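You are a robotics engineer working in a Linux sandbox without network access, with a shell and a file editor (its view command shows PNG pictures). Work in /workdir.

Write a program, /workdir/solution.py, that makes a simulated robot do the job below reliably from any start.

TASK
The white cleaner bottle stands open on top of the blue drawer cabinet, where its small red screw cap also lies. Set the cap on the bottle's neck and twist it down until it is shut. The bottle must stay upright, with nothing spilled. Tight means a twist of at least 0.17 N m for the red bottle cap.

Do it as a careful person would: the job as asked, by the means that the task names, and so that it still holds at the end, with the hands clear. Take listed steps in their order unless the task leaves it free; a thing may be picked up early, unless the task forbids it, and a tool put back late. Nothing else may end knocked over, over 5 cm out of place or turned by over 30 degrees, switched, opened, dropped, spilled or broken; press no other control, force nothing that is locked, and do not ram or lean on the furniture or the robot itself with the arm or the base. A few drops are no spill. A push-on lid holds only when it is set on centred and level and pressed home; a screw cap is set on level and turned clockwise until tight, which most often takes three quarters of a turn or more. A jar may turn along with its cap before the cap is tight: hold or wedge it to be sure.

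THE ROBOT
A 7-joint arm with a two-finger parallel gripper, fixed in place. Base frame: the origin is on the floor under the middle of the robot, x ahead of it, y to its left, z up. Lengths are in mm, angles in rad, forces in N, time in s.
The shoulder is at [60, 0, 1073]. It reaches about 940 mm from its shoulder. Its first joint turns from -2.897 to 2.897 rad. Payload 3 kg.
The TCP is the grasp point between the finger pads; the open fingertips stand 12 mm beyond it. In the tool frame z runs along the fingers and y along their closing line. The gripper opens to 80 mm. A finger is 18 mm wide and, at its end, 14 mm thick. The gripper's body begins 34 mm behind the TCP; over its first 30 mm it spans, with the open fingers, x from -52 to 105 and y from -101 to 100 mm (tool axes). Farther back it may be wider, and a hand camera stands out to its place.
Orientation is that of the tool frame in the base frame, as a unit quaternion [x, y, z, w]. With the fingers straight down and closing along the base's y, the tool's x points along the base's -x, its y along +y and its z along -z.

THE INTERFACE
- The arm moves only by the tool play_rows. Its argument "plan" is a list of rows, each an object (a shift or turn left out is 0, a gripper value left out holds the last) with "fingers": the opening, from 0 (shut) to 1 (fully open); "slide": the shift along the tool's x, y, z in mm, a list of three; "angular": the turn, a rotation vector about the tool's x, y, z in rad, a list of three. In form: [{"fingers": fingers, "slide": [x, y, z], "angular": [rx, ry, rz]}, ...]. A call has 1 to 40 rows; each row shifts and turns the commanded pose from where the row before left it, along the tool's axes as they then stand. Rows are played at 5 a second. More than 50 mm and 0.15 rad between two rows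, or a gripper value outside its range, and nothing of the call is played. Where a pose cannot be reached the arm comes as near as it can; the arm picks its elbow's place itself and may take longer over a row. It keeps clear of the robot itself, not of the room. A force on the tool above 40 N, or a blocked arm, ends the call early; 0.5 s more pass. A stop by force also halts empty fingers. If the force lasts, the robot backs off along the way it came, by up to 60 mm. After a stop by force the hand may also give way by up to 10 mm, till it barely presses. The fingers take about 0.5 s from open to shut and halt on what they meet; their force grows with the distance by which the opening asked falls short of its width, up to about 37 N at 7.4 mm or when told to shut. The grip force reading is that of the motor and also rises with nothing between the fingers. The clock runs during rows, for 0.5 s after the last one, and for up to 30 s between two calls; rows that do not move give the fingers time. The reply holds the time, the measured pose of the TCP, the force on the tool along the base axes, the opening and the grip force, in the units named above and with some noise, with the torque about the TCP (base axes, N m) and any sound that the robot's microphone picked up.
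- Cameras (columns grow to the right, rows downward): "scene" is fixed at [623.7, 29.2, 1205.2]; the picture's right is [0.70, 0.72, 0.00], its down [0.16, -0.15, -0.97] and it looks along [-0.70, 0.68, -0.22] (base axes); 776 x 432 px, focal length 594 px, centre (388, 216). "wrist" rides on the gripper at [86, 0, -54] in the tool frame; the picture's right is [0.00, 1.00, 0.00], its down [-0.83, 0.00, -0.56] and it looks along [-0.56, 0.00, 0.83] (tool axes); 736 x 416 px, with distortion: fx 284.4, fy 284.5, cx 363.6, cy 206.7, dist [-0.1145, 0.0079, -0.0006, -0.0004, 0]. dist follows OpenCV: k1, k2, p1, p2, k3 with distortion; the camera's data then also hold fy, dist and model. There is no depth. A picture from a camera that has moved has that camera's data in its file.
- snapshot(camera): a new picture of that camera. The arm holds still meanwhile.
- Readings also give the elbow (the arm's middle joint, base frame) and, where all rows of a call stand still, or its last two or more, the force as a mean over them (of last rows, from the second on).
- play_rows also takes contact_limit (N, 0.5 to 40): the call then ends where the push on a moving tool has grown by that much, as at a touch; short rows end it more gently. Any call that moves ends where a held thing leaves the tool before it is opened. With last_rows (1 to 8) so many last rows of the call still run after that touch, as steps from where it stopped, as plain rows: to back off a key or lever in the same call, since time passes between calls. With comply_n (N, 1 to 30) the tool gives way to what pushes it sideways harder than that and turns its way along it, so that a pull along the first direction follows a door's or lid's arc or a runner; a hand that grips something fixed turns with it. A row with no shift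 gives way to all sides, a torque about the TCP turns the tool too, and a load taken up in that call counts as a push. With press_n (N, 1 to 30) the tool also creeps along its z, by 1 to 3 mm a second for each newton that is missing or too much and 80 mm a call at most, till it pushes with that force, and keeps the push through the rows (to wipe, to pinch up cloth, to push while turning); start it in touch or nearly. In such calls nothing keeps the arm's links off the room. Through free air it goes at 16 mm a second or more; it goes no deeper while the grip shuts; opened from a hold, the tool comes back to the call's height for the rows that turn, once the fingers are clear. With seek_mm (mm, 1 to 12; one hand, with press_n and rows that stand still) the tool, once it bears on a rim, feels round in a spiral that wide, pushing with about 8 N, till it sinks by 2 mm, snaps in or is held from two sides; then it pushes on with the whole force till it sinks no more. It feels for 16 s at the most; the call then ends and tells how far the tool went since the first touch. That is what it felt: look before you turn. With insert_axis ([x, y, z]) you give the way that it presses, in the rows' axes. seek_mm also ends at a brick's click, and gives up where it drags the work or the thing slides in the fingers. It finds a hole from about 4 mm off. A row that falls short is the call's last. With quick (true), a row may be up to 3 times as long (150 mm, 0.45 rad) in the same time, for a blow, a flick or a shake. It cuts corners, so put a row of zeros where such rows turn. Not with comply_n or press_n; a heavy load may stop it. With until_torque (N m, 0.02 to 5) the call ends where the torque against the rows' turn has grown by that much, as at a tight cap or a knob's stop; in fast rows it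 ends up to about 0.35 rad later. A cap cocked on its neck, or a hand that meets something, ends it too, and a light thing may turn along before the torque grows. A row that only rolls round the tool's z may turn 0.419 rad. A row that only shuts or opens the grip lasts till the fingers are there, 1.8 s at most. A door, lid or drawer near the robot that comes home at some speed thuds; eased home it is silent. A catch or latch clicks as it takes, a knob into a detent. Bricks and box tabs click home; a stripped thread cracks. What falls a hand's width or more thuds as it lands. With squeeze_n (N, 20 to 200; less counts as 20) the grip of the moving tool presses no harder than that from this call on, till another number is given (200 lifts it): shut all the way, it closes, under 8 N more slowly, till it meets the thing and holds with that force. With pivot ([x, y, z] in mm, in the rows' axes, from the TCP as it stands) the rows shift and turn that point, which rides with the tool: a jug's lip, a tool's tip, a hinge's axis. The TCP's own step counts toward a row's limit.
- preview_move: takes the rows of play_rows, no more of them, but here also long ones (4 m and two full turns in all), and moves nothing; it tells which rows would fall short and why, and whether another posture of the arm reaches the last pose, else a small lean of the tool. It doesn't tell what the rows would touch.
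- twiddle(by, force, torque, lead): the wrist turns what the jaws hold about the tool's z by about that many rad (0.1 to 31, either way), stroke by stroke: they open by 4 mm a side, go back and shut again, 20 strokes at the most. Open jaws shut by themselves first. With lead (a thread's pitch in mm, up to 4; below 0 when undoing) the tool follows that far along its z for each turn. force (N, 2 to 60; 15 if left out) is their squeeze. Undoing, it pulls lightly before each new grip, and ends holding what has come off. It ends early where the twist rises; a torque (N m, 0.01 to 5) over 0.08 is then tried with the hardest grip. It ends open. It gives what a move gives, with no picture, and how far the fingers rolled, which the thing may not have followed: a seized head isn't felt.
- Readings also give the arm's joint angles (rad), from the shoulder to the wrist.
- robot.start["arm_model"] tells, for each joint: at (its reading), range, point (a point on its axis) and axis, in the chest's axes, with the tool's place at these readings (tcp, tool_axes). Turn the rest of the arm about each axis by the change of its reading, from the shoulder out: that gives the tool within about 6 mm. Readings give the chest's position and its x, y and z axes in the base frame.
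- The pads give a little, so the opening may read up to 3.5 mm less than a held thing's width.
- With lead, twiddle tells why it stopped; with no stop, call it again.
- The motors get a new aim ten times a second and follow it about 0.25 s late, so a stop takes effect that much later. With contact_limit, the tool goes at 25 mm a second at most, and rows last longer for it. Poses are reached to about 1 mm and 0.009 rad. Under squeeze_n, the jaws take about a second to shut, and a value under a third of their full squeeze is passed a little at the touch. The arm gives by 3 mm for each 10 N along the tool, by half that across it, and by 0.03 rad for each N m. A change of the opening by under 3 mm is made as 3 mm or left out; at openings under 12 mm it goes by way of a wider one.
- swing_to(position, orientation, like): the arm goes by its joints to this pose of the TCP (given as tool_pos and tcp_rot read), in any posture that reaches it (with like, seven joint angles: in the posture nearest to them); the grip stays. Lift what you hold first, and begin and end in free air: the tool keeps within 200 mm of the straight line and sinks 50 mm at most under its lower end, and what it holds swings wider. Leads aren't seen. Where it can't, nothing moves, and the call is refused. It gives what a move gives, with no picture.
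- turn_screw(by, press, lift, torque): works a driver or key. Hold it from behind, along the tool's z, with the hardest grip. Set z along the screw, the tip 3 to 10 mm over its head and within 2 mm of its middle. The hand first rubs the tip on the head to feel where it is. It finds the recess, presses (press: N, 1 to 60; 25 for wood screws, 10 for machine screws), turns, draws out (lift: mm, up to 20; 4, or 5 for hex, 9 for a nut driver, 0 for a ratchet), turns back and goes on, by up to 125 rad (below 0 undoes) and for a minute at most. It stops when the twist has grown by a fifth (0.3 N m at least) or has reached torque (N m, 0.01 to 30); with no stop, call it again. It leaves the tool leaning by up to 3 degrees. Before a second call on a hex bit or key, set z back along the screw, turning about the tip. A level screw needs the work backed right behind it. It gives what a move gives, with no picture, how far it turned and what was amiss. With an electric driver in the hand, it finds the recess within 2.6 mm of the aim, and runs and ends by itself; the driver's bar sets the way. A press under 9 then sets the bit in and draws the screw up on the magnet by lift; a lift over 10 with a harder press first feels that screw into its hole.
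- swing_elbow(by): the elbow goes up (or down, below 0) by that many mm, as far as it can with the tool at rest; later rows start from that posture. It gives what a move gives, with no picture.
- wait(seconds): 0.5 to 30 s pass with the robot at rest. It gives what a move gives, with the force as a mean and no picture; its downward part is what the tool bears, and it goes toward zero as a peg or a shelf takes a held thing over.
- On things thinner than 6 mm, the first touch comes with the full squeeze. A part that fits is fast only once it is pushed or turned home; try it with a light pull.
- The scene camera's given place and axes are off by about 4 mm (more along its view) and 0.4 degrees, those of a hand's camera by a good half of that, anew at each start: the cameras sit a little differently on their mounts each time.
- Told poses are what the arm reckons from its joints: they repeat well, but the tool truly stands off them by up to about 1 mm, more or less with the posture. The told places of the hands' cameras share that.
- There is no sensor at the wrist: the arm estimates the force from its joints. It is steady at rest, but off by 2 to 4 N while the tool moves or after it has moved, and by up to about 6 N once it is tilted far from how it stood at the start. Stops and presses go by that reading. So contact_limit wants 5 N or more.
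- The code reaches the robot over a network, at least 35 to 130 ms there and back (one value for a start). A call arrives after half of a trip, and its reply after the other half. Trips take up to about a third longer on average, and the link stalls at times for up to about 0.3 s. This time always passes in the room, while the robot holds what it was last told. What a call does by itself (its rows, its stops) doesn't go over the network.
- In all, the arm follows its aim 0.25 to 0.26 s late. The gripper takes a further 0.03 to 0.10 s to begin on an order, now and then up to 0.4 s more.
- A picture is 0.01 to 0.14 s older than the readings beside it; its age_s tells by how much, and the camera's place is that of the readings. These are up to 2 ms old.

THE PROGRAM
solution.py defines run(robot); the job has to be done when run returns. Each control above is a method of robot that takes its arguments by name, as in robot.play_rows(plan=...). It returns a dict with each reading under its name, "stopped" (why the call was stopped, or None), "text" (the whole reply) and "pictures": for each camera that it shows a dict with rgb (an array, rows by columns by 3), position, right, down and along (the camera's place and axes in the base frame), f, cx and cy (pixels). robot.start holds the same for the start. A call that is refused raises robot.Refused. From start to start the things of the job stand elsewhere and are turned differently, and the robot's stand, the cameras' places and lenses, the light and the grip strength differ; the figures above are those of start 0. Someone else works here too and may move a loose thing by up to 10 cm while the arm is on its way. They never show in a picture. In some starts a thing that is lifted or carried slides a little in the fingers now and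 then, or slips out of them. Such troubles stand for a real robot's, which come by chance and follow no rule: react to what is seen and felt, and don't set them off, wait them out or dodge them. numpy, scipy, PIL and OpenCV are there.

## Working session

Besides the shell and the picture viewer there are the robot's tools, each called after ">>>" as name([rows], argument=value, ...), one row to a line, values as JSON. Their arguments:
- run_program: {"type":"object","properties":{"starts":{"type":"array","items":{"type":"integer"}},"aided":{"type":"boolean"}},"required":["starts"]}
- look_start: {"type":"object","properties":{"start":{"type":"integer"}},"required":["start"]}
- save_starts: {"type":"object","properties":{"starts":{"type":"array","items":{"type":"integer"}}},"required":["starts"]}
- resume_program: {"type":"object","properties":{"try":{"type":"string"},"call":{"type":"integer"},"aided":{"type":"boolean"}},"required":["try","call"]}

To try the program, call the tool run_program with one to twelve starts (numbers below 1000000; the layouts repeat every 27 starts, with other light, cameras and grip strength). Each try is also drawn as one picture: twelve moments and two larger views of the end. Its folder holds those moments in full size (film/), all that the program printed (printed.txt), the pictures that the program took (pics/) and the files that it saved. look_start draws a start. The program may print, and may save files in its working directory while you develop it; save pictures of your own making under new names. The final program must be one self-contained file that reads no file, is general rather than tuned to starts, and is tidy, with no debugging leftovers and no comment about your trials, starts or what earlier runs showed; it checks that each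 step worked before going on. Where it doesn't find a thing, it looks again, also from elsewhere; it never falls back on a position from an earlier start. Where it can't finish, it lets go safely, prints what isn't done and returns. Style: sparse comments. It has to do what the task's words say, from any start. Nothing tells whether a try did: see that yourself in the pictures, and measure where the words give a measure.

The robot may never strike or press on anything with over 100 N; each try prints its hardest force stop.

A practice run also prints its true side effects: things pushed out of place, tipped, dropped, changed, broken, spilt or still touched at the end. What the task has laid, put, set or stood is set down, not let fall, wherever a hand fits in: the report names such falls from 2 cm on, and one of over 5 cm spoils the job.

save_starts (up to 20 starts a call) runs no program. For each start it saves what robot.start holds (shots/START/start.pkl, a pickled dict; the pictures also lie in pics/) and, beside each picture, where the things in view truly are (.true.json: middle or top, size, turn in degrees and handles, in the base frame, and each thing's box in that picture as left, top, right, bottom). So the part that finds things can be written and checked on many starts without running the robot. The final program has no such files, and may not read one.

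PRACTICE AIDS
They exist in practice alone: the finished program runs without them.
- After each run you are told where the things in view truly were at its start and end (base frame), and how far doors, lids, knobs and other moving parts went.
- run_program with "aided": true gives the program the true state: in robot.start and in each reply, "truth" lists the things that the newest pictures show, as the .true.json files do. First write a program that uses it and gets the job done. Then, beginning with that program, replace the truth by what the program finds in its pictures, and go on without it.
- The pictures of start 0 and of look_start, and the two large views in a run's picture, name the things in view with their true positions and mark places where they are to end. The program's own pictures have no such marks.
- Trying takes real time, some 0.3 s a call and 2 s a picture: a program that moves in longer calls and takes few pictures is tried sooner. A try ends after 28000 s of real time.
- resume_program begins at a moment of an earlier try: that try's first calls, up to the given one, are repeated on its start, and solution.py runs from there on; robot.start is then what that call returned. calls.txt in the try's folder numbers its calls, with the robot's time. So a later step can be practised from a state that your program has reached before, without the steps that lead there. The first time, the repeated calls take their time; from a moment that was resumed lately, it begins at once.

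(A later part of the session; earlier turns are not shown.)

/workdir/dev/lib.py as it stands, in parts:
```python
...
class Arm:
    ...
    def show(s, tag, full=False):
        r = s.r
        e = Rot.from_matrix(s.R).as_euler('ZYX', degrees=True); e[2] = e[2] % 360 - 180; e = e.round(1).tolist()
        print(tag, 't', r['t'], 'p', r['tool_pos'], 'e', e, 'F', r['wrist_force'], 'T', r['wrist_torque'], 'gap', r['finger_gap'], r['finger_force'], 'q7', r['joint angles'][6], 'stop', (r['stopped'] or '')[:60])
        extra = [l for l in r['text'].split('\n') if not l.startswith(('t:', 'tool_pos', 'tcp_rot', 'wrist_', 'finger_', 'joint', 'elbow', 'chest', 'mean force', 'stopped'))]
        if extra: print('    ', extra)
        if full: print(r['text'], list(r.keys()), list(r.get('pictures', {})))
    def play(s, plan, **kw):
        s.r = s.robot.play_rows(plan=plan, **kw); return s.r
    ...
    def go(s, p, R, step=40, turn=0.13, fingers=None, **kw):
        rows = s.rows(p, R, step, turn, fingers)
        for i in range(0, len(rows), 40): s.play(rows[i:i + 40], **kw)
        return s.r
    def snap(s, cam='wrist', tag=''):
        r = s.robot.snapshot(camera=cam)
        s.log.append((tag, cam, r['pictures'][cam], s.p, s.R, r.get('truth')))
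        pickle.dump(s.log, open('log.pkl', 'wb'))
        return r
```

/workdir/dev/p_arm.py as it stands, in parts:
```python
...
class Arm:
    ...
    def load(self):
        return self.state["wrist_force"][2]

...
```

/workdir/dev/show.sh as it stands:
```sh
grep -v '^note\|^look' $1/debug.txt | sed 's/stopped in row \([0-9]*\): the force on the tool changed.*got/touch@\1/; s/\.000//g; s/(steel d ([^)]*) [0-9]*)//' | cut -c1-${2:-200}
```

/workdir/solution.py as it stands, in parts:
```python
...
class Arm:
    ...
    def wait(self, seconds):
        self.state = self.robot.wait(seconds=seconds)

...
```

```bash
cd /workdir; python dev/sum.py 024; for s in 14 11; do echo == $s; sh dev/show.sh runs/024_start$s 200 | grep -v '^settle\|^hollow\|^STOP\|^dish' | sed -n '/^held/,$p' ; done
```

```text
start5 G t24 t23 t24 t23 t14 (0) (26) (53) (79) (107) | (128) (154) g.01 (181) g.03 (207) [B@154s>241,709 t0] | g.03 (235) g.16 (258) | g.22 (261) | g.11 (260) | g.20 (262) | g.13 (262) | g.14 (262) | g.19 (262) | OK
start9 G s t25 t16 (0) (26) (53) (79) (106) | (133) (159) g-.0 (186) g-.0 (213) | g.03 (240) g.26 (262) | g.23 (261) | g.21 (262) | OK
start10 G t14 (0) (27) (53) (80) (108) | (134) (161) g.02 (188) g.01 (215) | g.06 (242) g.18 (260) | g.20 (261) | g.23 (262) | g.22 (262) | OK
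start11 G s t24 t14 (0) (25) (52) (78) (105) | (133) (160) g.03 (187) g.02 (214) [B@141s>117,731 t0] | g.03 (240) g.19 (260) | g.23 (261) | g.20 (261) | OK
start13 G t15 (0) (26) (53) (80) (107) | (131) (159) g.21 (186) | g.00 (203) g.00 (234) g.17 (259) | g.15 (261) | g.15 (261) | g.20 (261) | g.19 (261) | OK
start14 G t25 t16 (0) (27) (54) (81) (107) | (134) (161) g.03 (188) g.12 (215) | g.02 (231) | g.20 (258) | g.27 (262) [B@264s>231,638 t0] | g.23 (264) [B@305s>224,633 t0] | OK
== 14
held [1.768, 0.345, 8.282] 0.328 ([-0.78, -0.345, 0.198] 0.586) 28.800
PIC 43.900 ([241.3, 649.4, 1000.5] 5.583 -0.253) -1.370 ((cleaner (241 650 874) 0) (red bot (240 650 993) 0) )
hold (0.799 0.009 0.180 34) 28.800
PIC 45.300 ([242.1, 649.7, 981.3] 5.595 -0.251) -1.388 ((cleaner (241 650 874) 0) (red bot (241 651 974) 0) )
hold (0.418 0.019 0.247 33) 28.800
PIC 46.800 ([240.6, 649.7, 968.3] 5.595 -0.251) -1.393 ((cleaner (241 650 874) 0) (red bot (239 651 961) 0) )
hold (-0.161 0.004 0.181 33) 28.800
touch [0.0, 0.0, 0.0] [-0.13, 0.54, 25.0] (-1.400 -1 0.400) touch@5
PIC 56.500 ([241.1, 650.4, 963.3] 5.594 -0.251) -1.395 ((cleaner (241 650 874) 0) (red bot (240 652 956) 0) )
hold (0.155 0.012 0.158 33) 28.800
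miss [-0.13, 0.54, 25.17] 0.397 1.173
touch [0.77, -0.637, 0.0] [0.73, -0.81, 15.66] (1.500 -2.500 1) touch@10
PIC 68.500 ([242.0, 649.1, 953.8] 5.593 -0.250) -1.395 ((cleaner (240 650 874) 0) (red bot (241 650 947) 0) )
hold (-0.006 0.014 0.198 33) 28.800
TRUE rel 0 bottle 179 (240 650 874) 0 cap 144 (241 650 947) 0
twist 0 0 10 [0.39, -0.49, 15.56] [-0.005, -0.003] (-0.300 -4.200 10) (0.030 0.330 0.090) 28.800 18.700 None
turned 0.475
twist 0.470 0 18 [0.4, 0.88, 15.47] [-0.003, -0.01] (-0.400 -3.400 16.500) (0.070 0.030 0.040) 28.800 19.600 None
TRUE rel 27 bottle 179 (240 651 874) 1 cap 117 (240 652 946) 1
turned 0.950
twist 0.470 0 18 [0.22, 0.32, 15.26] [-0.001, -0.002] (0.300 -2.400 18.100) (0 0.030 -0.150) 28.800 19.400 None
TRUE rel 54 bottle 178 (240 651 874) 1 cap 89 (240 651 946) 1
turned 1.425
twist 0.470 0 18 [-0.57, 0.25, 14.46] [-0.001, -0.001] (1.200 -3.400 18.300) (0.190 0.170 0) 28.800 19.600 None
TRUE rel 81 bottle 178 (240 651 874) 0 cap 62 (240 651 946) 0
turned 1.900
twist 0.470 0 18 [-0.32, 0.03, 14.05] [0.002, 0.004] (-0.100 -3.500 17.100) (0.170 0.170 0.110) 28.800 19.300 None
TRUE rel 107 bottle 177 (240 651 874) 0 cap 35 (240 651 945) 0
twist 0 -5.200 None [0.17, -0.06, 14.05] [0.005, 0.002] (-0.100 -2.300 9.700) (0.110 0.150 0.040) 28.800 18.600 None
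twist 0 -2.200 None [-0.58, -0.54, 13.96] [-0.003, 0.0] (-0.300 0.300 3.800) (0.180 0.220 -0.050) 28.800 19.200 None
PIC 91.600 ([240.0, 650.7, 976.0] 5.594 -0.002) -1.199 ((cleaner (240 650 874) 0) (red bot (240 650 945) 0) )
inspect 0.407 ([-0.834, -0.043, 0.0] 0.177) (13.572 0.193)
turned 2.375
twist 0.470 0 18 [0.65, 0.42, 12.87] [-0.005, -0.008] (-1.400 -1.600 16) (-0.090 0.180 0) 28.700 23.700 None
TRUE rel 134 bottle 177 (240 651 874) 0 cap 8 (240 651 945) 0
turned 2.850
twist 0.470 0 18 [0.4, 0.36, 12.47] [-0.003, -0.004] (0.900 -2.900 18.300) (0.250 0.090 0.110) 28.700 23.600 None
TRUE rel 161 bottle 177 (240 651 874) 0 cap -19 (240 651 945) 0
turned 3.325
twist 0 0 28 [0.77, 0.95, 10.97] [0.001, -0.003] (0.200 -6.200 26) (0.220 0.210 0.130) 28.700 23.100 None
twist 0 2 None [0.48, 0.94, 10.97] [0.0, -0.001] (0.800 -4.400 29.600) (0.150 0.230 0.170) 28.700 24 None
twist 0 2 None [0.29, 0.46, 10.97] [-0.003, -0.004] (0.900 -2.300 31.700) (0.150 0.250 0.160) 28.700 24 None
twist 0 1.300 None [0.29, 1.04, 10.87] [-0.003, -0.001] (1.600 -4.100 33.500) (0.260 0.170 0.150) 28.700 23.600 None
twist 0 0.500 None [0.29, 0.74, 10.87] [-0.003, -0.001] (1.900 -1 32.700) (0.240 0.240 0.090) 28.700 23.700 None
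twist 0 0.900 None [0.19, 0.54, 10.77] [-0.003, -0.001] (2 -0.800 34.300) (0.210 0.250 0.090) 28.700 23.800 None
twist 0.470 0 None [0.54, 0.6, 10.47] [0.001, 0.001] (2.200 -1 34.900) (0.150 0.070 0) 28.700 23.300 None
gauge 0.030 (1.700 -0.800 35)
TRUE rel 188 bottle 177 (240 651 874) 0 cap -46 (240 651 944) 0
turned 3.800
twist 0 -0 None [0.33, 0.39, 10.47] [0.002, 0.004] (1.100 0.100 35.100) (0.110 0.130 -0.040) 28.700 23 None
twist 0 -0 None [0.14, 0.11, 10.47] [-0.0, -0.0] (1.600 2 34.500) (0.040 0.200 -0.050) 28.700 23.400 None
twist 0.470 0 None [0.16, -0.1, 10.17] [0.001, -0.003] (2.300 1 36.400) (-0.160 0.110 0.070) 28.700 24.100 None
gauge 0.120 (1.400 -1.700 35.300)
TRUE rel 215 bottle 177 (239 650 874) 0 cap -73 (239 650 944) 0
twist 0 -13 None [-0.62, -1.81, 10.37] [-0.002, -0.001] (1.500 3.300 16) (0.430 0.140 -0.010) 28.700 23.600 None
twist 0 -5.300 None [-1.08, -2.08, 10.28] [0.009, 0.012] (1.900 1.100 4.500) (0.400 0.090 -0.020) 28.700 23.900 None
PIC 154 ([239.6, 649.9, 973.1] 5.598 0.011) -1.185 ((cleaner (239 649 874) 0) (red bot (239 649 944) 0) )
inspect 0.308 ([-1.167, -1.853, 0.0] 0.176) (12.322 0.169)
turned 4.100
twist 0 0 28 [0.49, 1.57, 11.2] [0.003, -0.006] (-3.200 -4.900 27.700) (0.020 0.070 -0.020) 28.900 23.300 None
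twist 0 2 None [0.44, 1.06, 11.0] [-0.003, -0.006] (-2.300 -4.900 31.400) (0.070 0.170 0.030) 28.900 24 None
twist 0 1.300 None [0.47, 0.95, 10.6] [-0.007, -0.005] (-1.500 -3.400 31.500) (0.230 -0.030 -0.040) 29 23.900 None
twist 0 1.300 None [0.238, 0.718, 8.199] [-0.003, 0.0] (-0.700 -2 27.900) (0.170 0.130 -0.020) 29 23.400 None
twist 0 2 None [0.148, 0.546, 8.199] [-0.004, -0.003] (0.100 -0.700 31.300) (0.180 0.150 0.010) 29 24.800 None
twist 0 1.500 None [0.329, 0.737, 8.199] [-0.002, -0.002] (-1.400 -1.700 34.800) (0.200 -0.030 0.040) 29 24.200 None
twist 0.300 0 None [0.371, 0.621, 7.901] [-0.001, -0.008] (0.300 1.100 35.400) (0.240 -0.060 0.040) 29.100 24 None
gauge 0.020 (0.200 0.600 35.600)
TRUE rel 231 bottle 177 (239 649 874) 0 cap -89 (239 649 944) 0
twist 0 -12.800 None [0.103, 0.222, 7.998] [-0.005, 0.006] (2.700 3.600 14) (0.510 -0.070 0.070) 29 24 None
twist 0 -4.200 None [0.15, -1.583, 8.199] [0.002, 0.006] (0.800 3.900 7.100) (0.330 -0.220 0.070) 29 24.300 None
twist 0 -1.400 None [0.515, -1.115, 8.299] [0.007, 0.011] (2.300 1.700 5.900) (0.150 -0.100 0.110) 29 23.700 None
PIC 188.800 ([237.1, 648.2, 972.5] 5.598 -0.002) -1.176 ((cleaner (238 647 874) 0) (red bot (238 647 944) 0) )
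inspect 0.342 ([-0.671, -1.829, 0.0] 0.161) (12.085 0.209)
turned 4.575
twist 0 0 28 [-0.21, 2.26, 12.1] [0.003, -0.006] (-0.700 -6.700 27.600) (0.020 0.270 0) 28.600 24.300 None
twist 0 2 None [0.21, 1.58, 12.0] [-0.0, -0.009] (-1.700 -5.300 29.700) (-0.060 0.340 -0.020) 28.700 24 None
twist 0 1.900 None [0.42, 1.26, 11.8] [-0.001, -0.007] (-1.500 -5 33) (0.060 0.290 -0.040) 28.600 24.100 None
twist 0 0.600 None [0.41, 0.84, 11.5] [0.0, -0.003] (0.400 -2.400 31.900) (0.200 0.330 -0.020) 28.600 23.500 None
twist 0 1.200 None [-0.03, 0.71, 11.4] [-0.009, 0.0] (-0.500 -0.100 35.600) (0.060 0.160 -0.050) 28.600 24.100 None
twist 0 -0.200 None [-0.185, 0.106, 9.2] [-0.001, 0.001] (-0.200 0 30.200) (0.230 -0.010 -0.010) 28.700 24.400 None
twist 0.470 0 None [0.011, -0.053, 8.999] [0.003, 0.005] (1.500 -1.600 30.200) (0.310 0 0.250) 28.700 24.300 None
gauge 0.200 (1.300 -1.300 29.800)
TRUE rel 258 bottle 176 (238 646 874) 0 cap -117 (238 647 944) 0
twist 0 -10.400 None [0.004, -0.744, 9.0] [0.004, 0.004] (2 2.900 12.200) (0.450 -0.030 0.050) 28.600 24.200 None
twist 0 -3.400 None [-0.476, -1.759, 9.098] [0.001, 0.006] (0.300 1.300 9.100) (0.410 0 -0.120) 28.700 23.700 None
twist 0 -2.100 None [-0.179, -1.087, 9.196] [0.001, 0.011] (-0.300 -1.500 6.600) (0.270 -0.070 -0.060) 28.700 23.800 None
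PIC 230.300 ([237.8, 645.9, 973.2] 5.600 -0.002) -1.162 ((cleaner (237 645 874) 0) (red bot (237 645 944) 0) )
inspect 0.346 ([-0.765, -1.629, 0.0] 0.185) (11.816 0.227)
turned 4.875
twist 0 0 28 [0.27, 1.42, 12.3] [0.001, -0.008] (-2 -6.400 28.200) (-0.010 -0.080 -0.070) 28.700 23.900 None
twist 0 2 None [0.38, 1.17, 12.1] [0.0, 0.001] (-3.300 -7.500 33.100) (0.080 -0.060 -0.090) 28.600 23.900 None
twist 0 0.400 None [0.37, 0.9, 11.9] [0.001, -0.004] (-1.700 -4.700 32.200) (0 0.020 -0.050) 28.600 23.900 None
twist 0 1 None [0.09, 0.6, 11.9] [-0.002, -0.005] (-1.700 -2.100 31.900) (-0.070 -0.030 -0.050) 28.600 23.300 None
twist 0 1.200 None [0.08, 0.67, 11.8] [0.0, 0.001] (0.400 -1 33.500) (0 0.060 -0.060) 28.600 23.600 None
twist 0 0.600 None [0.08, 0.67, 11.8] [0.0, 0.001] (0.400 -0.900 33.400) (-0.010 0.050 -0.050) 28.600 24.100 None
twist 0.300 0 None [-0.17, 0.61, 11.9] [-0.003, -0.001] (-0.400 -1.600 33.600) (0.180 0.090 0.190) 28.600 23.500 None
gauge 0.270 (-0.700 -1.500 33.600)
TRUE rel 262 bottle 163 (237 645 874) 0 cap -134 (237 645 943) 0
twist 0 -12.200 None [-0.01, -0.4, 12.1] [0.003, 0.001] (2.900 2.800 13.900) (0.560 -0.010 0.020) 28.600 23.800 None
twist 0 -4.300 None [-0.68, -1.85, 12.0] [-0.002, 0.01] (2.600 0.500 7.500) (0.250 0.110 0.020) 28.600 23.900 None
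twist 0 -1.800 None [0.18, -1.36, 12.1] [0.004, 0.012] (0.600 -1.600 5.500) (0.120 -0.030 0.030) 28.600 23.500 None
PIC 264.900 ([236.3, 644.5, 972.7] 5.598 0.003) -1.145 ((cleaner (231 638 874) 0) (red bot (231 638 944) 0) )
inspect 0.412 ([-6.657, -6.67, 0.0] 0.216) (11.775 0.167)
turned 5.175
twist 0 0 28 [0.53, 1.72, 12.01] [-0.0, -0.014] (-1.800 -5.800 28.100) (0.060 0.170 0.020) 28.900 23.900 None
twist 0 2 None [0.36, 1.43, 11.7] [-0.005, 0.001] (-2.400 -5.600 31.400) (0.060 0.110 -0.050) 28.900 23.200 None
twist 0 1.200 None [0.53, 0.95, 11.4] [-0.0, -0.003] (-0.800 -5.200 31.500) (0.160 0.330 -0.030) 28.800 23.900 None
twist 0 1.200 None [0.13, 0.75, 11.3] [-0.0, -0.003] (0.900 -4 32.500) (0.170 0.340 -0.010) 28.800 24 None
twist 0 0.900 None [0.15, 0.56, 11.3] [-0.003, -0.004] (0.300 -2.300 32.200) (0.190 0.330 -0.010) 28.800 24 None
twist 0 1.100 None [0.4, 0.75, 11.3] [0.004, -0.002] (-0.600 -3.600 36.200) (0.210 0.150 -0.010) 28.800 23.400 None
twist 0.300 0 None [-0.78, 1.23, 11.6] [-0.0, -0.001] (-0.700 0 36.100) (0.170 0.050 0.310) 28.800 23.200 None
gauge 0.230 (-0.500 -0.100 35.900)
TRUE rel 264 bottle 145 (230 639 874) 0 cap -154 (230 639 943) 0
twist 0 -12.700 None [-0.09, -0.77, 11.6] [0.002, -0.001] (-0.500 4.200 16.300) (0.180 -0.160 -0.020) 28.800 23.400 None
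twist 0 -4.800 None [0.12, -1.22, 11.6] [0.002, 0.007] (0.500 1.200 8.100) (0.270 -0.200 -0.030) 28.800 23.800 None
twist 0 -1.600 None [-0.16, -1.03, 11.6] [-0.002, 0.009] (0.600 0.900 5.500) (0.090 -0.130 -0.040) 28.800 24 None
PIC 305.600 ([230.0, 636.0, 970.1] 5.291 0.014) -0.836 ((cleaner (224 633 874) 0) (red bot (224 633 944) 0) )
inspect 0.490 ([-6.035, -5.043, 0.0] 0.181) (11.666 0.214)
== 11
held [0.908, -0.797, 7.847] 0.303 ([-0.564, 0.797, 0.077] 0.203) 28.800
PIC 44 ([108.7, 738.1, 1000.0] 5.797 -0.135) -1.201 ((cleaner (107 738 874) 0) (red bot (108 739 988) 0) )
hold (-4.667 -0.021 0.243 38) 28.600
SLIP
PIC 45.400 ([108.7, 736.9, 987.1] 5.797 -0.135) -1.203 ((cleaner (107 738 874) 0) (red bot (107 737 975) 0) )
hold (0.406 -0.013 0.210 38) 28.600
PIC 46.900 ([108.6, 736.8, 974.2] 5.797 -0.133) -1.203 ((cleaner (107 738 874) 0) (red bot (107 737 963) 0) )
hold (-0.210 -0.023 0.226 38) 28.600
touch [0.0, 0.0, 0.0] [0.33, 0.82, 23.7] (-1.700 -1 0.600) touch@7
PIC 55.300 ([109.1, 737.8, 967.7] 5.788 -0.138) -1.196 ((cleaner (107 738 874) 0) (red bot (108 738 956) 1) )
hold (0.070 -0.012 0.229 38) 28.600
miss [0.31, 0.84, 23.85] 0.572 -1.480
touch [-1.105, 0.584, 0.0] [-1.62, 0.62, 14.35] (-1.200 -1 2.200) touch@10
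PIC 61.100 ([107.2, 737.7, 958.2] 5.797 -0.136) -1.201 ((cleaner (106 738 874) 0) (red bot (106 738 947) 0) )
hold (-0.246 -0.011 0.333 39) 28.600
TRUE rel 0 bottle 1 (106 738 874) 0 cap -2 (106 738 947) 0
twist 0 0 10 [-1.53, 0.45, 14.01] [0.002, -0.002] (-2.100 -1.700 9.300) (-0.080 -0.130 0.010) 28.300 34.800 None
turned 0.475
twist 0.470 0 18 [-1.43, 1.13, 13.71] [0.004, -0.004] (-3.500 -2.200 17.100) (-0.120 0.090 -0.090) 28.300 34.600 None
TRUE rel 25 bottle -1 (106 739 874) 0 cap -29 (106 739 946) 0
turned 0.950
twist 0.470 0 18 [-1.45, 1.38, 13.31] [-0.001, -0.006] (-5 -1.300 17.300) (-0.010 0.070 -0.060) 28.300 34.400 None
TRUE rel 52 bottle -1 (106 739 874) 0 cap -56 (107 739 946) 0
turned 1.425
twist 0.470 0 18 [-0.77, 1.13, 13.11] [0.005, -0.006] (-5.900 1.800 16) (0 0.090 -0.100) 28.300 34.600 None
TRUE rel 78 bottle -2 (107 739 874) 1 cap -83 (108 739 946) 0
turned 1.900
twist 0.470 0 18 [0.43, 0.63, 12.81] [0.004, -0.004] (-5.600 2.200 18.100) (0.340 0.210 -0.080) 28.300 34.500 None
TRUE rel 105 bottle -2 (108 739 874) 1 cap -110 (109 738 946) 1
twist 0 -6.100 None [0.43, 0.26, 12.71] [-0.005, 0.001] (-4.900 2.800 10.600) (0.350 0.230 -0.080) 28.300 34.400 None
twist 0 -3.100 None [1.51, -1.63, 12.7] [-0.003, 0.008] (-3.900 1.800 5) (0.270 -0.040 -0.070) 28.300 34.700 None
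PIC 83.800 ([107.6, 737.0, 977.3] 5.794 0.001) -1.112 ((cleaner (109 736 874) 0) (red bot (109 736 945) 0) )
inspect 0.446 ([3.018, -2.485, 0.0] 0.232) (13.393 0.336)
turned 2.375
twist 0.470 0 18 [-0.31, 0.81, 13.29] [0.003, -0.003] (-3.500 -2.500 18.200) (-0.310 -0.200 0.120) 28.800 34.200 None
TRUE rel 133 bottle -1 (109 737 874) 0 cap -137 (110 737 945) 0
turned 2.850
twist 0.470 0 18 [-1.38, 0.36, 12.89] [-0.001, -0.002] (-4.700 -1.600 16.900) (-0.150 -0.140 -0.110) 28.600 34.400 None
TRUE rel 160 bottle -1 (109 737 874) 0 cap -164 (110 737 945) 0
turned 3.325
twist 0 0 28 [-0.9, 1.28, 13.19] [0.002, -0.004] (-5.200 -3.500 27.900) (-0.270 -0.130 -0.110) 28.600 34.200 None
twist 0 2 None [-1.09, 1.01, 13.09] [0.001, -0.009] (-5.100 -3.600 30.100) (-0.270 -0.120 -0.120) 28.600 34.400 None
twist 0 1.700 None [-0.71, 1.18, 13.09] [0.005, -0.004] (-5.900 -1.700 33) (-0.130 -0.150 -0.130) 28.600 34 None
twist 0 0.600 None [-0.59, 1.25, 13.09] [0.0, -0.0] (-6.800 -1.600 32.800) (0.070 0.100 -0.100) 28.600 34.400 None
twist 0 0.600 None [-0.49, 0.57, 12.59] [0.0, -0.003] (-7.200 -0.800 32.200) (0.120 0.100 -0.050) 28.600 34.200 None
twist 0 0.800 None [-0.29, 0.39, 12.59] [0.001, -0.006] (-7.100 -0.100 33.500) (0.090 0.100 -0.060) 28.600 34.100 None
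twist 0.470 0 None [-0.5, 0.56, 12.39] [0.001, 0.001] (-7.300 -0.300 34.300) (0.080 0.150 0.100) 28.600 34.500 None
gauge 0.030 (-6.900 0.800 33.700)
TRUE rel 187 bottle -1 (111 737 874) 0 cap 169 (112 737 944) 0
turned 3.800
twist 0.470 0 None [-0.25, 0.43, 12.19] [-0.005, -0.001] (-8.100 0.400 33.900) (0.230 0.040 0.100) 28.600 33.600 None
gauge 0.020 (-7.600 0 33.500)
TRUE rel 214 bottle -2 (112 737 874) 0 cap 141 (113 737 944) 0
twist 0 -11.600 None [1.19, -0.92, 12.39] [0.005, 0.007] (-5.300 2.400 16.200) (0.390 -0.020 0.030) 28.800 34.200 None
twist 0 -4.700 None [1.55, -1.46, 12.09] [-0.006, 0.014] (-4.500 -0.400 8.300) (0.150 -0.150 0.090) 28.800 33.700 None
twist 0 -1.500 None [1.35, -1.54, 12.09] [-0.005, 0.01] (-2.900 -2.400 7.400) (-0.100 -0.350 0.070) 28.800 33.800 None
PIC 141.100 ([111.5, 733.8, 972.7] 5.792 0.004) -1.093 ((cleaner (117 731 874) 0) (red bot (117 731 944) 0) )
inspect 0.474 ([7.422, -4.988, 0.0] 0.263) (12.114 0.363)
turned 4.275
twist 0 0 28 [-0.12, 0.64, 12.5] [0.002, -0.008] (-1.900 -5 27.700) (-0.240 -0.040 0.050) 28.800 33.800 None
twist 0 2 None [-0.01, 1.13, 12.5] [0.001, -0.005] (-2 -5.900 31) (-0.250 -0.030 0.040) 28.800 34.300 None
twist 0 1.400 None [-0.21, 1.03, 12.5] [0.001, -0.005] (-1.900 -3.700 32) (-0.090 0.100 0.020) 28.800 33.800 None
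twist 0 1.100 None [-0.11, 1.12, 12.5] [0.001, -0.003] (-2.100 -3.700 33.800) (-0.010 0 0.010) 28.800 33.900 None
twist 0 0.400 None [-0.11, 0.73, 12.4] [0.001, -0.005] (-2.500 -0.800 34.100) (-0.010 0.020 0) 28.800 34.200 None
twist 0 0.300 None [-0.11, 0.63, 12.4] [0.001, -0.005] (-2.100 0 33.700) (-0.010 0.020 -0.010) 28.800 34 None
twist 0.470 0 None [-0.46, 0.3, 12.0] [-0.004, 0.002] (-1.100 -3 34.200) (0.110 0.010 0.040) 28.800 34.200 None
gauge 0.030 (-1.200 -2 34)
TRUE rel 240 bottle -2 (117 732 874) 0 cap 115 (117 732 944) 0
turned 4.750
twist 0 0.400 None [-0.46, 0.22, 12.0] [-0.003, -0.0] (-1.500 0.300 33.600) (0.140 -0.010 0.020) 28.800 34 None
twist 0 0.500 None [-0.46, 0.22, 12.0] [-0.003, -0.0] (-1.500 0.200 33.600) (0.140 -0.020 0.030) 28.800 34.100 None
twist 0 0.500 None [-0.2, 0.14, 12.0] [0.002, -0.003] (-1.700 0.700 34.900) (0.170 -0.110 0.040) 28.800 33.800 None
twist 0.470 0 None [0.46, 0.45, 11.6] [-0.002, -0.004] (-2.300 1.400 34.200) (0.050 -0.070 0.270) 28.800 34.300 None
gauge 0.190 (-2.300 0.900 34.500)
TRUE rel 260 bottle -10 (119 732 874) 0 cap 87 (119 732 943) 0
twist 0 -12.500 None [0.94, -0.8, 11.7] [-0.0, 0.005] (-1.400 3.400 16.700) (0.330 -0.210 0.060) 28.800 34.100 None
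twist 0 -5.400 None [0.45, -2.13, 12.0] [-0.002, 0.009] (-0.900 2 9.100) (0.240 -0.180 0.040) 28.800 34.200 None
twist 0 -2.400 None [0.65, -1.36, 11.8] [-0.001, 0.013] (-0.800 0 6.500) (0.070 -0.190 0.050) 28.800 34.300 None
PIC 198.600 ([119.0, 729.6, 973.8] 5.786 -0.005) -1.086 ((cleaner (119 732 874) 0) (red bot (119 732 944) 0) )
inspect 0.426 ([1.537, 0.816, 0.0] 0.278) (11.812 0.190)
turned 5.050
twist 0 0 28 [0.3, 1.46, 12.3] [0.0, -0.009] (-0.900 -5.200 28.300) (-0.150 -0.050 0.120) 28.800 34.400 None
twist 0 2 None [0.32, 1.06, 12.2] [-0.002, -0.008] (-0.700 -4 28.100) (0.070 -0.040 0.070) 28.800 33.800 None
twist 0 2 None [-0.19, 0.65, 12.0] [-0.001, -0.006] (0 -2.600 30.800) (0.130 -0.040 0.050) 28.800 34 None
twist 0 1.600 None [-0.1, 0.61, 11.7] [0.0, -0.001] (0 -3.100 34.800) (0.080 -0.100 0.060) 28.800 34.100 None
twist 0 0 None [-0.2, 0.61, 11.7] [0.0, -0.001] (0.100 -2.900 35.100) (0.070 -0.100 0.060) 28.800 33.900 None
twist 0 -0.100 None [-0.1, 0.41, 11.7] [0.0, -0.001] (-1 -1.200 33.500) (0.130 -0.120 0.040) 28.800 34.200 None
twist 0.300 0 None [0.29, 0.26, 11.7] [-0.005, 0.002] (-1.400 -0.100 32.900) (0.050 0.150 0.210) 28.800 33.600 None
gauge 0.230 (-1.400 -0.200 33)
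TRUE rel 261 bottle -25 (119 733 874) 0 cap 71 (119 733 943) 0
twist 0 -11.800 None [0.38, -0.33, 11.8] [-0.003, 0.002] (-0.300 2.800 15.300) (0.240 0.010 0.010) 28.800 33.800 None
twist 0 -4.700 None [0.14, -1.76, 11.8] [0.003, 0.006] (0.700 1.300 7.700) (0.250 -0.150 -0.030) 28.800 34.600 None
twist 0 -1.700 None [-0.05, -1.45, 11.8] [0.0, 0.004] (0.500 -0.900 6.800) (0.100 -0.060 -0.060) 28.800 34.200 None
PIC 236.400 ([120.8, 730.8, 972.4] 5.780 -0.002) -1.075 ((cleaner (119 731 874) 0) (red bot (119 731 944) 0) )
inspect 0.482 ([-0.32, -1.246, 0.0] 0.161) (11.723 0.262)
turned 5.350
twist 0 0 28 [0.2, 1.34, 12.4] [0.001, -0.007] (-2.500 -6 28.400) (-0.180 -0.070 -0.020) 28.600 34.200 None
twist 0 2 None [0.11, 1.05, 12.4] [-0.002, -0.008] (-2.200 -4.700 29.600) (-0.040 0.010 -0.050) 28.600 34 None
twist 0 2 None [0.11, 1.32, 12.4] [-0.002, -0.002] (-1.800 -4.700 33) (0.090 0.030 -0.060) 28.600 33.900 None
twist 0 0.600 None [0.11, 0.93, 12.3] [-0.001, -0.005] (-1.900 -2.400 34) (0.100 0.030 -0.090) 28.600 33.800 None
twist 0 0.300 None [0.1, 0.8, 12.2] [0.001, 0.001] (-1.900 -1.200 33.900) (0.200 -0.010 -0.080) 28.600 34.200 None
twist 0 0.400 None [0.3, 0.6, 12.3] [0.001, 0.001] (-1.800 -1.200 35.600) (0.170 0 -0.090) 28.600 34.100 None
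twist 0.300 0 None [-0.38, 0.39, 10.9] [0.001, 0.001] (-1.400 -0.100 33.700) (0.190 0.060 0.190) 28.600 33.800 None
gauge 0.200 (-2 0.100 33.100)
TRUE rel 261 bottle -39 (119 731 874) 0 cap 57 (119 731 943) 0
twist 0 -11.800 None [0.21, -0.61, 11.3] [0.001, 0.001] (-2.300 3.700 15) (0.520 -0.040 -0.010) 28.600 33.400 None
twist 0 -4.600 None [0.23, -1.35, 11.3] [-0.003, 0.009] (-1.300 2.300 9.100) (0.450 -0.050 0.020) 28.600 34 None
twist 0 -2.200 None [0.51, -1.55, 11.3] [0.001, 0.007] (-1.900 1.200 6.300) (0.320 -0.170 0) 28.600 34.300 None
PIC 277 ([119.9, 727.5, 968.8] 5.484 0.008) -0.784 ((cleaner (119 729 874) 0) (red bot (119 729 944) 0) )
inspect 0.421 ([0.564, -1.337, 0.0] 0.118) (11.652 0.210)
```

```bash
cd /workdir; awk '$2>245 && $2<268' runs/024_start14/calls.txt; grep -B12 -A3 'gauge 0.21' runs/024_start13/debug.txt | grep -v '^note\|^look' | cut -c1-200 | head -30; cat dev/lib.py | head -60
```

```text
147 247.8 s play_rows
148 255.4 s wait
149 257.0 s wait
150 257.1 s snapshot
151 258.5 s play_rows
152 259.9 s play_rows
153 261.3 s play_rows
154 262.9 s play_rows
155 264.9 s play_rows
156 265.0 s snapshot
157 267.4 s play_rows
twist 0.470 0.000 18 [-0.56, 1.1, 13.15] [-0.002, -0.009] (-1.300 -2.400 17.300) (0.130 -0.120 -0.070) 29.100 19.400 None
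TRUE rel 131.000 bottle 82.000 (205.000 736.000 874.000) 0 cap 3.000 (205.000 736.000 945.000) 0
turned 2.850
twist 0.470 0.000 18 [-0.45, 1.05, 12.85] [-0.003, -0.005] (-0.600 -0.600 18.200) (0.090 -0.250 -0.170) 29.100 19.100 None
TRUE rel 159.000 bottle 82.000 (205.000 736.000 874.000) 0 cap -25.000 (205.000 736.000 945.000) 0
turned 3.325
twist 0.000 0.000 28 [-0.48, 1.04, 12.65] [0.001, -0.004] (-0.700 -0.800 27.500) (-0.080 -0.110 -0.080) 29.100 19.200 None
twist 0.000 2.000 None [-0.27, 0.85, 12.65] [0.0, -0.005] (-1.900 0.000 30.300) (-0.040 -0.080 -0.150) 29.100 19.800 None
twist 0.000 1.900 None [-0.06, 0.54, 12.05] [-0.001, -0.004] (-1.300 1.000 33.500) (-0.020 -0.170 -0.070) 28.800 24.300 None
twist 0.000 0.600 None [-0.06, 0.71, 12.16] [-0.001, 0.002] (-1.000 1.300 32.200) (0.140 -0.250 -0.080) 28.800 23.800 None
twist 0.000 1.100 None [0.03, 0.42, 12.16] [-0.0, 0.0] (-1.800 1.900 33.500) (0.170 -0.250 -0.080) 28.800 24.100 None
twist 0.470 0.000 None [0.23, -0.24, 11.86] [0.0, -0.003] (-2.800 0.500 34.400) (-0.030 -0.470 -0.010) 28.800 23.400 None
gauge 0.210 (-1.400 1.400 32.900)
TRUE rel 186.000 bottle 82.000 (205.000 735.000 874.000) 0 cap -52.000 (206.000 734.000 944.000) 0
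twist 0.000 -11.800 None [0.31, -0.53, 11.96] [0.003, 0.011] (-0.400 4.000 14.100) (0.160 -0.350 -0.300) 28.800 24.600 None
twist 0.000 -4.200 None [-0.27, -1.19, 11.96] [0.0, 0.005] (0.700 3.500 9.100) (0.080 -0.340 -0.130) 28.800 23.800 None
import numpy as np, cv2, pickle
from scipy.spatial.transform import Rotation as Rot

def down(yaw, tilt=0.0):
    x = np.array([np.cos(yaw), np.sin(yaw), 0]); z = np.array([0, 0, -1.0])
    return np.column_stack([x, np.cross(z, x), z]) @ Rot.from_rotvec([0, tilt, 0]).as_matrix()

class Arm:
    def __init__(s, robot):
        s.robot = robot; s.r = robot.start; s.n = 0; s.log = []
    @property
    def p(s): return np.array(s.r['tool_pos'], float)
    @property
    def R(s): return Rot.from_quat(s.r['tcp_rot']).as_matrix()
    def show(s, tag, full=False):
        r = s.r
        e = Rot.from_matrix(s.R).as_euler('ZYX', degrees=True); e[2] = e[2] % 360 - 180; e = e.round(1).tolist()
        print(tag, 't', r['t'], 'p', r['tool_pos'], 'e', e, 'F', r['wrist_force'], 'T', r['wrist_torque'], 'gap', r['finger_gap'], r['finger_force'], 'q7', r['joint angles'][6], 'stop', (r['stopped'] or '')[:60])
        extra = [l for l in r['text'].split('\n') if not l.startswith(('t:', 'tool_pos', 'tcp_rot', 'wrist_', 'finger_', 'joint', 'elbow', 'chest', 'mean force', 'stopped'))]
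        if extra: print('    ', extra)
        if full: print(r['text'], list(r.keys()), list(r.get('pictures', {})))
    def play(s, plan, **kw):
        s.r = s.robot.play_rows(plan=plan, **kw); return s.r
    def rows(s, p, R, step=40, turn=0.13, fingers=None):
        p0, R0 = s.p, s.R
        rv = Rot.from_matrix(R0.T @ R).as_rotvec(); d = np.asarray(p) - p0
        n = int(max(1, np.ceil(np.linalg.norm(d) / step), np.ceil(np.linalg.norm(rv) / turn)))
        out = []
        for i in range(n):
            Ri = R0 @ Rot.from_rotvec(rv * i / n).as_matrix()
            row = {'slide': (Ri.T @ d / n).tolist(), 'angular': (rv / n).tolist()}
            if fingers is not None: row['fingers'] = fingers
            out.append(row)
        return out
    def go(s, p, R, step=40, turn=0.13, fingers=None, **kw):
        rows = s.rows(p, R, step, turn, fingers)
        for i in range(0, len(rows), 40): s.play(rows[i:i + 40], **kw)
        return s.r
    def snap(s, cam='wrist', tag=''):
        r = s.robot.snapshot(camera=cam)
        s.log.append((tag, cam, r['pictures'][cam], s.p, s.R, r.get('truth')))
        pickle.dump(s.log, open('log.pkl', 'wb'))
        return r
```

```bash
cd /workdir; cat dev/lib.py > solution.py; cat >> solution.py <<'EOF'

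def run(robot):
    a = Arm(robot)
    def tr(tag):
        r = a.snap(tag=tag)
        print('   ', [(t['name'][:7], t['centre'], t['yaw'], t['tilt']) for t in r['truth'] if t['name'] in ('cleaner bottle', 'red bottle cap')])
    a.r = robot.wait(seconds=0.5); a.show('s'); tr('s')
    for op in (0.40, 0.45, 0.5, 0.6):
        a.play([{'fingers': op}, {}]); a.show('open %.2f' % op); tr('o')
    a.go(a.p + [0, 0, 25], a.R, step=15); a.show('up'); tr('up')
EOF
```

```text
(no output)
```

>>> resume_program(try="runs/024_start14", call=153, aided=true)

```text
start 14: the program ran to its end; ended at 269 s after 12 calls; force stops 0; side effects: none; picture: runs/025_start14/film.png
truly, at the start (base frame, mm): cleaner bottle middle [241.0, 650.0, 874.0], turned 179.0 degrees; blue wiping cloth middle [242.0, 482.0, 801.0], its own corners [[116.0, 360.0, 801.0], [355.0, 355.0, 802.0], [362.0, 597.0, 801.0], [123.0, 601.0, 801.0]], 100% lying open
truly, at the end (base frame, mm): cleaner bottle middle [233.0, 640.0, 874.0], turned 161.0 degrees; red bottle cap middle [233.0, 640.0, 944.0], turned -136.0 degrees; steel dish middle [273.0, 770.0, 825.0], turned 0.0 degrees; blue wiping cloth middle [242.0, 482.0, 801.0], its own corners [[116.0, 360.0, 801.0], [355.0, 355.0, 802.0], [362.0, 597.0, 801.0], [123.0, 601.0, 801.0]], 100% lying open; top cabinet drawer middle [240.0, 474.0, 670.0], slid to 0.0 (shut 0.0, open 420.0); tub lid middle [-140.0, 750.0, 776.0], turned 0.0 degrees; sponge middle [-140.0, 580.0, 736.0]
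truly, parts that move: top cabinet drawer slides from 0 (shut) to 420 (open) mm: 0 at the start, 0 to 0 on the way, 0 at the end
s t 262.4 p [237.0, 644.3, 948.8] e [-56.5, -0.6, -0.4] F [0.8, -1.6, 5.5] T [0.13, -0.01, 0.02] gap 28.6 23.3 q7 -0.864 stop 
    [('cleaner', [237.0, 643.0, 874.0], 163.0, 0), ('red bot', [237.0, 644.0, 944.0], -134.0, 1)]
open 0.40 t 263.9 p [236.9, 644.3, 948.7] e [-56.5, -0.7, -0.5] F [0.8, -0.7, 0.3] T [0.12, 0.21, 0.05] gap 31.7 0.3 q7 -0.862 stop 
    [('cleaner', [235.0, 641.0, 875.0], 161.0, 2), ('red bot', [236.0, 642.0, 944.0], -135.0, 2)]
open 0.45 t 265.2 p [236.9, 644.3, 948.8] e [-56.5, -0.7, -0.5] F [0.8, -0.7, 0.6] T [0.12, 0.21, 0.05] gap 35.7 0.0 q7 -0.862 stop 
    [('cleaner', [234.0, 641.0, 874.0], 161.0, 1), ('red bot', [235.0, 641.0, 944.0], -136.0, 1)]
open 0.50 t 266.5 p [236.8, 644.3, 948.8] e [-56.5, -0.7, -0.5] F [1.0, -0.6, 0.5] T [0.12, 0.21, 0.05] gap 39.7 0.0 q7 -0.862 stop 
    [('cleaner', [233.0, 640.0, 874.0], 161.0, 0), ('red bot', [233.0, 640.0, 944.0], -136.0, 0)]
open 0.60 t 267.8 p [236.8, 644.3, 948.8] e [-56.5, -0.7, -0.5] F [1.0, -0.6, 0.5] T [0.12, 0.21, 0.05] gap 47.7 0.0 q7 -0.862 stop 
    [('cleaner', [233.0, 640.0, 874.0], 161.0, 0), ('red bot', [233.0, 640.0, 944.0], -136.0, 0)]
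up t 268.9 p [236.3, 643.6, 970.5] e [-56.5, -0.7, -0.5] F [-0.6, -1.6, -2.1] T [0.14, 0.07, -0.14] gap 47.7 0.1 q7 -0.86 stop 
    [('cleaner', [233.0, 640.0, 874.0], 161.0, 0), ('red bot', [233.0, 640.0, 944.0], -136.0, 0)]
```

```bash
cd /workdir; ls runs/025_start14/pics; python - <<'EOF'
import pickle,cv2,numpy as np
L=pickle.load(open('runs/025_start14/log.pkl','rb'))
ims=[cv2.resize(np.array(l[2]['rgb'])[120:330,220:510,::-1].astype(np.uint8),None,fx=2,fy=2,interpolation=cv2.INTER_CUBIC) for l in L]
cv2.imwrite('/tmp/a.png',np.vstack([np.hstack(ims[:3]),np.hstack(ims[3:6])]))
EOF
```

```text
186_wrist.json
186_wrist.png
188_wrist.json
188_wrist.png
190_wrist.json
190_wrist.png
192_wrist.json
192_wrist.png
194_wrist.json
194_wrist.png
196_wrist.json
196_wrist.png
```

View /tmp/a.png

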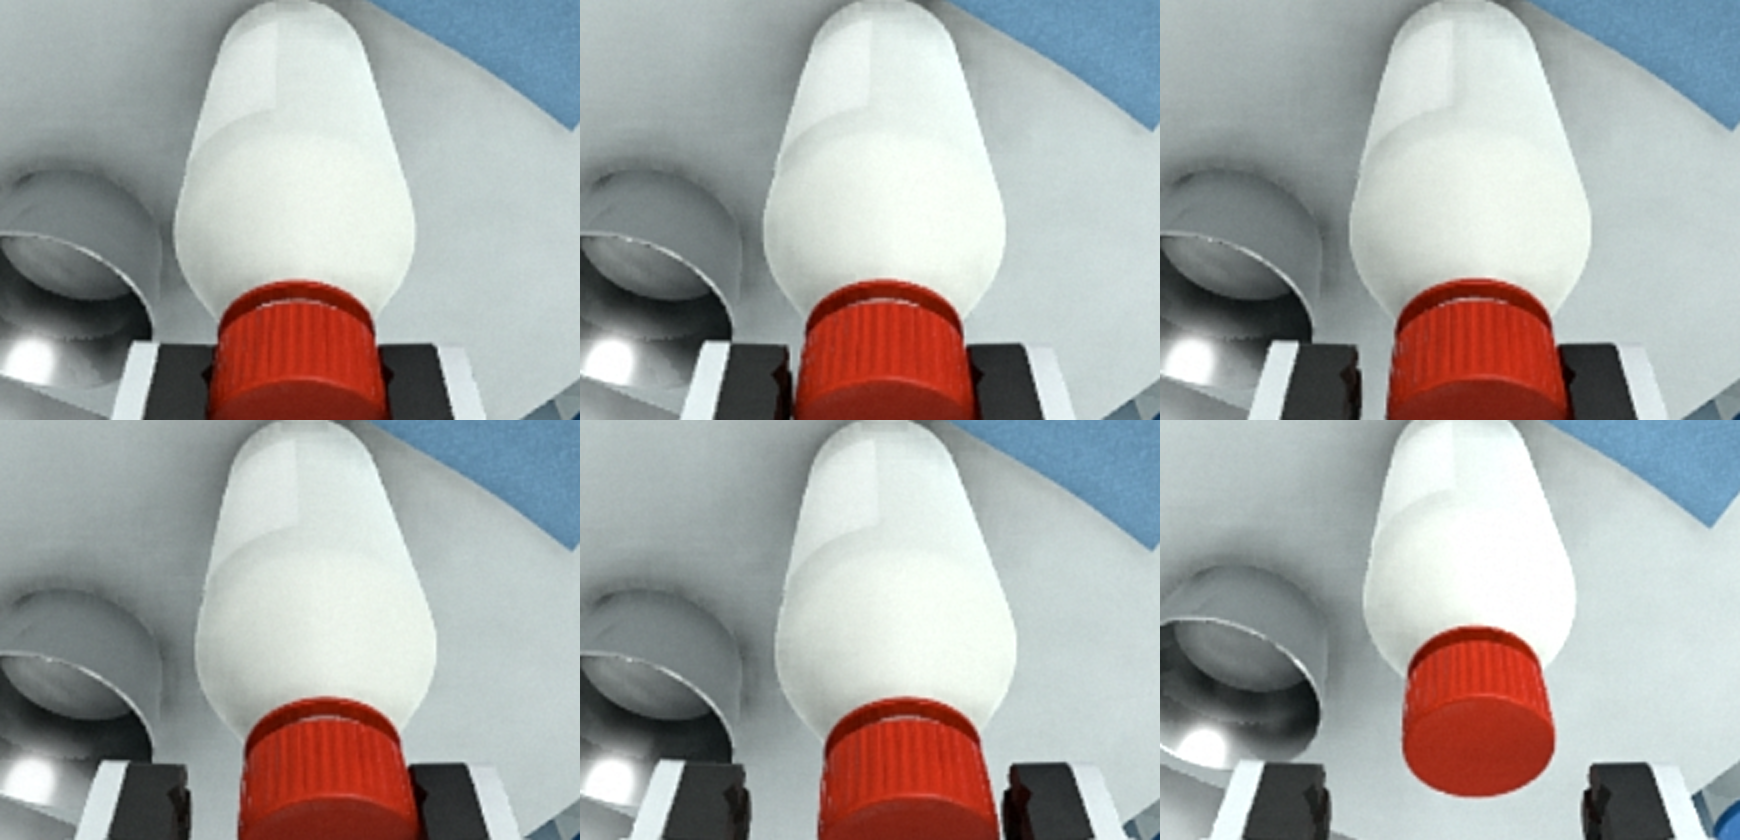

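```bash
cd /workdir; for s in 5 13; do echo == $s; sh dev/show.sh runs/024_start$s 200 | grep -v '^settle\|^hollow\|^STOP\|^dish' | sed -n '/^turned 4.[5-9]/,$p' | grep -B2 -A1 '^gauge' | cut -c1-150; done
```

```text
== 5
turned 4.750
twist 0.470 0 None [-0.34, 0.67, 11.6] [-0.006, -0.004] (-2.700 0.700 31.300) (0.260 -0.050 -0.110) 28.900 38 None
gauge 0.160 (-2 0.500 32.400)
TRUE rel 258 bottle 50 (243 711 874) 0 cap -132 (243 711 944) 0
--
twist 0 0 None [-0.16, 0.33, 11.5] [-0.003, -0.001] (-3.800 -0.200 33.600) (0.200 -0.040 -0.050) 28.900 37.800 None
twist 0.300 0 None [1.56, 0.31, 11.0] [-0.007, 0.001] (-2.400 0.800 33) (0.080 -0.230 0.130) 28.900 38.100 None
gauge 0.220 (-2.500 0.500 33.300)
TRUE rel 261 bottle 36 (245 713 874) 0 cap -149 (245 713 943) 0
--
twist 0 1.200 None [0.02, 0.45, 12.0] [0.0, -0.004] (-3 -4.400 33.300) (0.260 -0.120 -0.130) 28.600 37.500 None
twist 0.300 0 None [0.16, 1.79, 11.4] [-0.001, -0.007] (-2.600 1.900 29.800) (0.130 -0.090 -0.060) 28.600 38.300 None
gauge 0.110 (-2.500 1.400 30)
TRUE rel 260 bottle 20 (245 715 874) 0 cap -164 (245 714 944) 0
--
twist 0 -0.800 None [-0.04, 0.31, 11.6] [0.005, -0.003] (-3.900 -0.300 33.200) (-0.060 -0.090 -0.410) 28.600 38.100 None
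twist 0.300 0 None [1.11, 0.88, 11.6] [-0.005, -0.0] (-1.500 0.800 33.400) (0.070 -0.180 0.010) 28.600 37.200 None
gauge 0.200 (-1.800 1.100 33.300)
TRUE rel 262 bottle 4 (247 714 874) 0 cap 178 (247 714 943) 0
--
twist 0 1.500 None [0.4, 0.41, 11.9] [0.0, -0.001] (-5.200 -4.400 34.900) (0.170 -0.060 -0.220) 28.900 37.900 None
twist 0.300 0 None [1.53, 0.9, 11.4] [-0.005, 0.001] (-1.700 2.300 31.700) (0.240 -0.160 0.050) 28.600 37.700 None
gauge 0.130 (-1.200 0.400 32.700)
TRUE rel 262 bottle -13 (249 715 874) 0 cap 161 (249 715 943) 0
--
twist 0 0.700 None [0.13, 0.24, 11.2] [-0.002, -0.003] (-2.600 -3 34) (0.050 0.060 -0.130) 28.600 37.300 None
twist 0.300 0 None [0.41, 0.71, 11.2] [-0.004, -0.002] (-0.500 0.300 31.500) (0.240 0.070 -0.070) 28.600 37.500 None
gauge 0.140 (-0.500 0.400 31.400)
TRUE rel 262 bottle -28 (249 715 874) 0 cap 146 (249 715 943) 0
--
twist 0 -0.100 None [0.11, 0.12, 11.9] [0.001, -0.001] (-3.200 -0.800 34) (0.120 -0.080 -0.200) 28.600 38 None
twist 0.300 0 None [2.23, 0.93, 12.0] [-0.004, -0.003] (-2.800 0.900 32.100) (0.140 -0.300 0.050) 28.600 37.900 None
gauge 0.190 (-2.600 0.700 31.700)
TRUE rel 262 bottle -46 (252 715 874) 0 cap 128 (252 715 943) 0
== 13
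twist 0 1.400 None [0.39, 0.09, 11.08] [0.002, 0.002] (-0.200 2 34.200) (0.040 -0.310 -0.110) 28.800 23.300 None
twist 0.530 0 None [1.44, -0.56, 10.68] [0.001, -0.003] (1 1.500 33.300) (-0.060 -0.210 -0.040) 28.800 23.800 None
gauge 0.170 (0.700 1 33.500)
TRUE rel 259 bottle 77 (206 735 874) 0 cap -130 (206 735 943) 0
--
twist 0 -0.100 None [-0.2, 0.39, 11.3] [0.001, 0.002] (-3.400 0 34.400) (-0.130 -0.050 0.010) 28.800 24 None
twist 0.300 0 None [1.5, 0.29, 11.2] [-0.003, -0.001] (-0.300 2.400 32.100) (-0.170 0.060 0.080) 28.800 23.600 None
gauge 0.150 (-0.200 0.900 32.400)
TRUE rel 261 bottle 61 (209 736 874) 0 cap -148 (209 736 943) 0
--
twist 0 1.600 None [-0.13, 0.3, 11.0] [0.001, -0.004] (-2.900 -3.600 33.700) (-0.090 -0.010 -0.160) 29.100 23.800 None
twist 0.300 0 None [0.61, 2.15, 10.8] [-0.002, -0.009] (-0.500 3.500 32.400) (-0.090 -0.170 0.130) 28.800 23.700 None
gauge 0.150 (-0.900 2.600 32.600)
TRUE rel 261 bottle 44 (209 738 874) 0 cap -165 (208 738 943) 0
--
twist 0 -0.200 None [0.07, 0.18, 11.4] [0.004, 0.001] (-2.300 -1.100 33.900) (0.120 -0.170 -0.070) 28.600 23.500 None
twist 0.300 0 None [0.76, 0.38, 10.6] [0.001, -0.003] (0.100 1.300 31.200) (-0.080 -0.100 0.060) 28.600 24.100 None
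gauge 0.200 (0 1 31.200)
TRUE rel 261 bottle 29 (209 737 874) 0 cap 180 (209 737 943) 0
--
twist 0 1.400 None [-0.31, 0.32, 11.2] [-0.0, -0.005] (-3 -2.400 33.400) (-0.120 -0.080 0) 29.100 23.900 None
twist 0.300 0 None [0.47, 1.49, 10.9] [-0.005, -0.009] (-1.100 1.100 31.500) (0.080 -0.190 0.060) 29.100 24.300 None
gauge 0.190 (-0.600 0.800 31.400)
TRUE rel 261 bottle 12 (214 742 874) 0 cap 163 (214 741 943) 0
```

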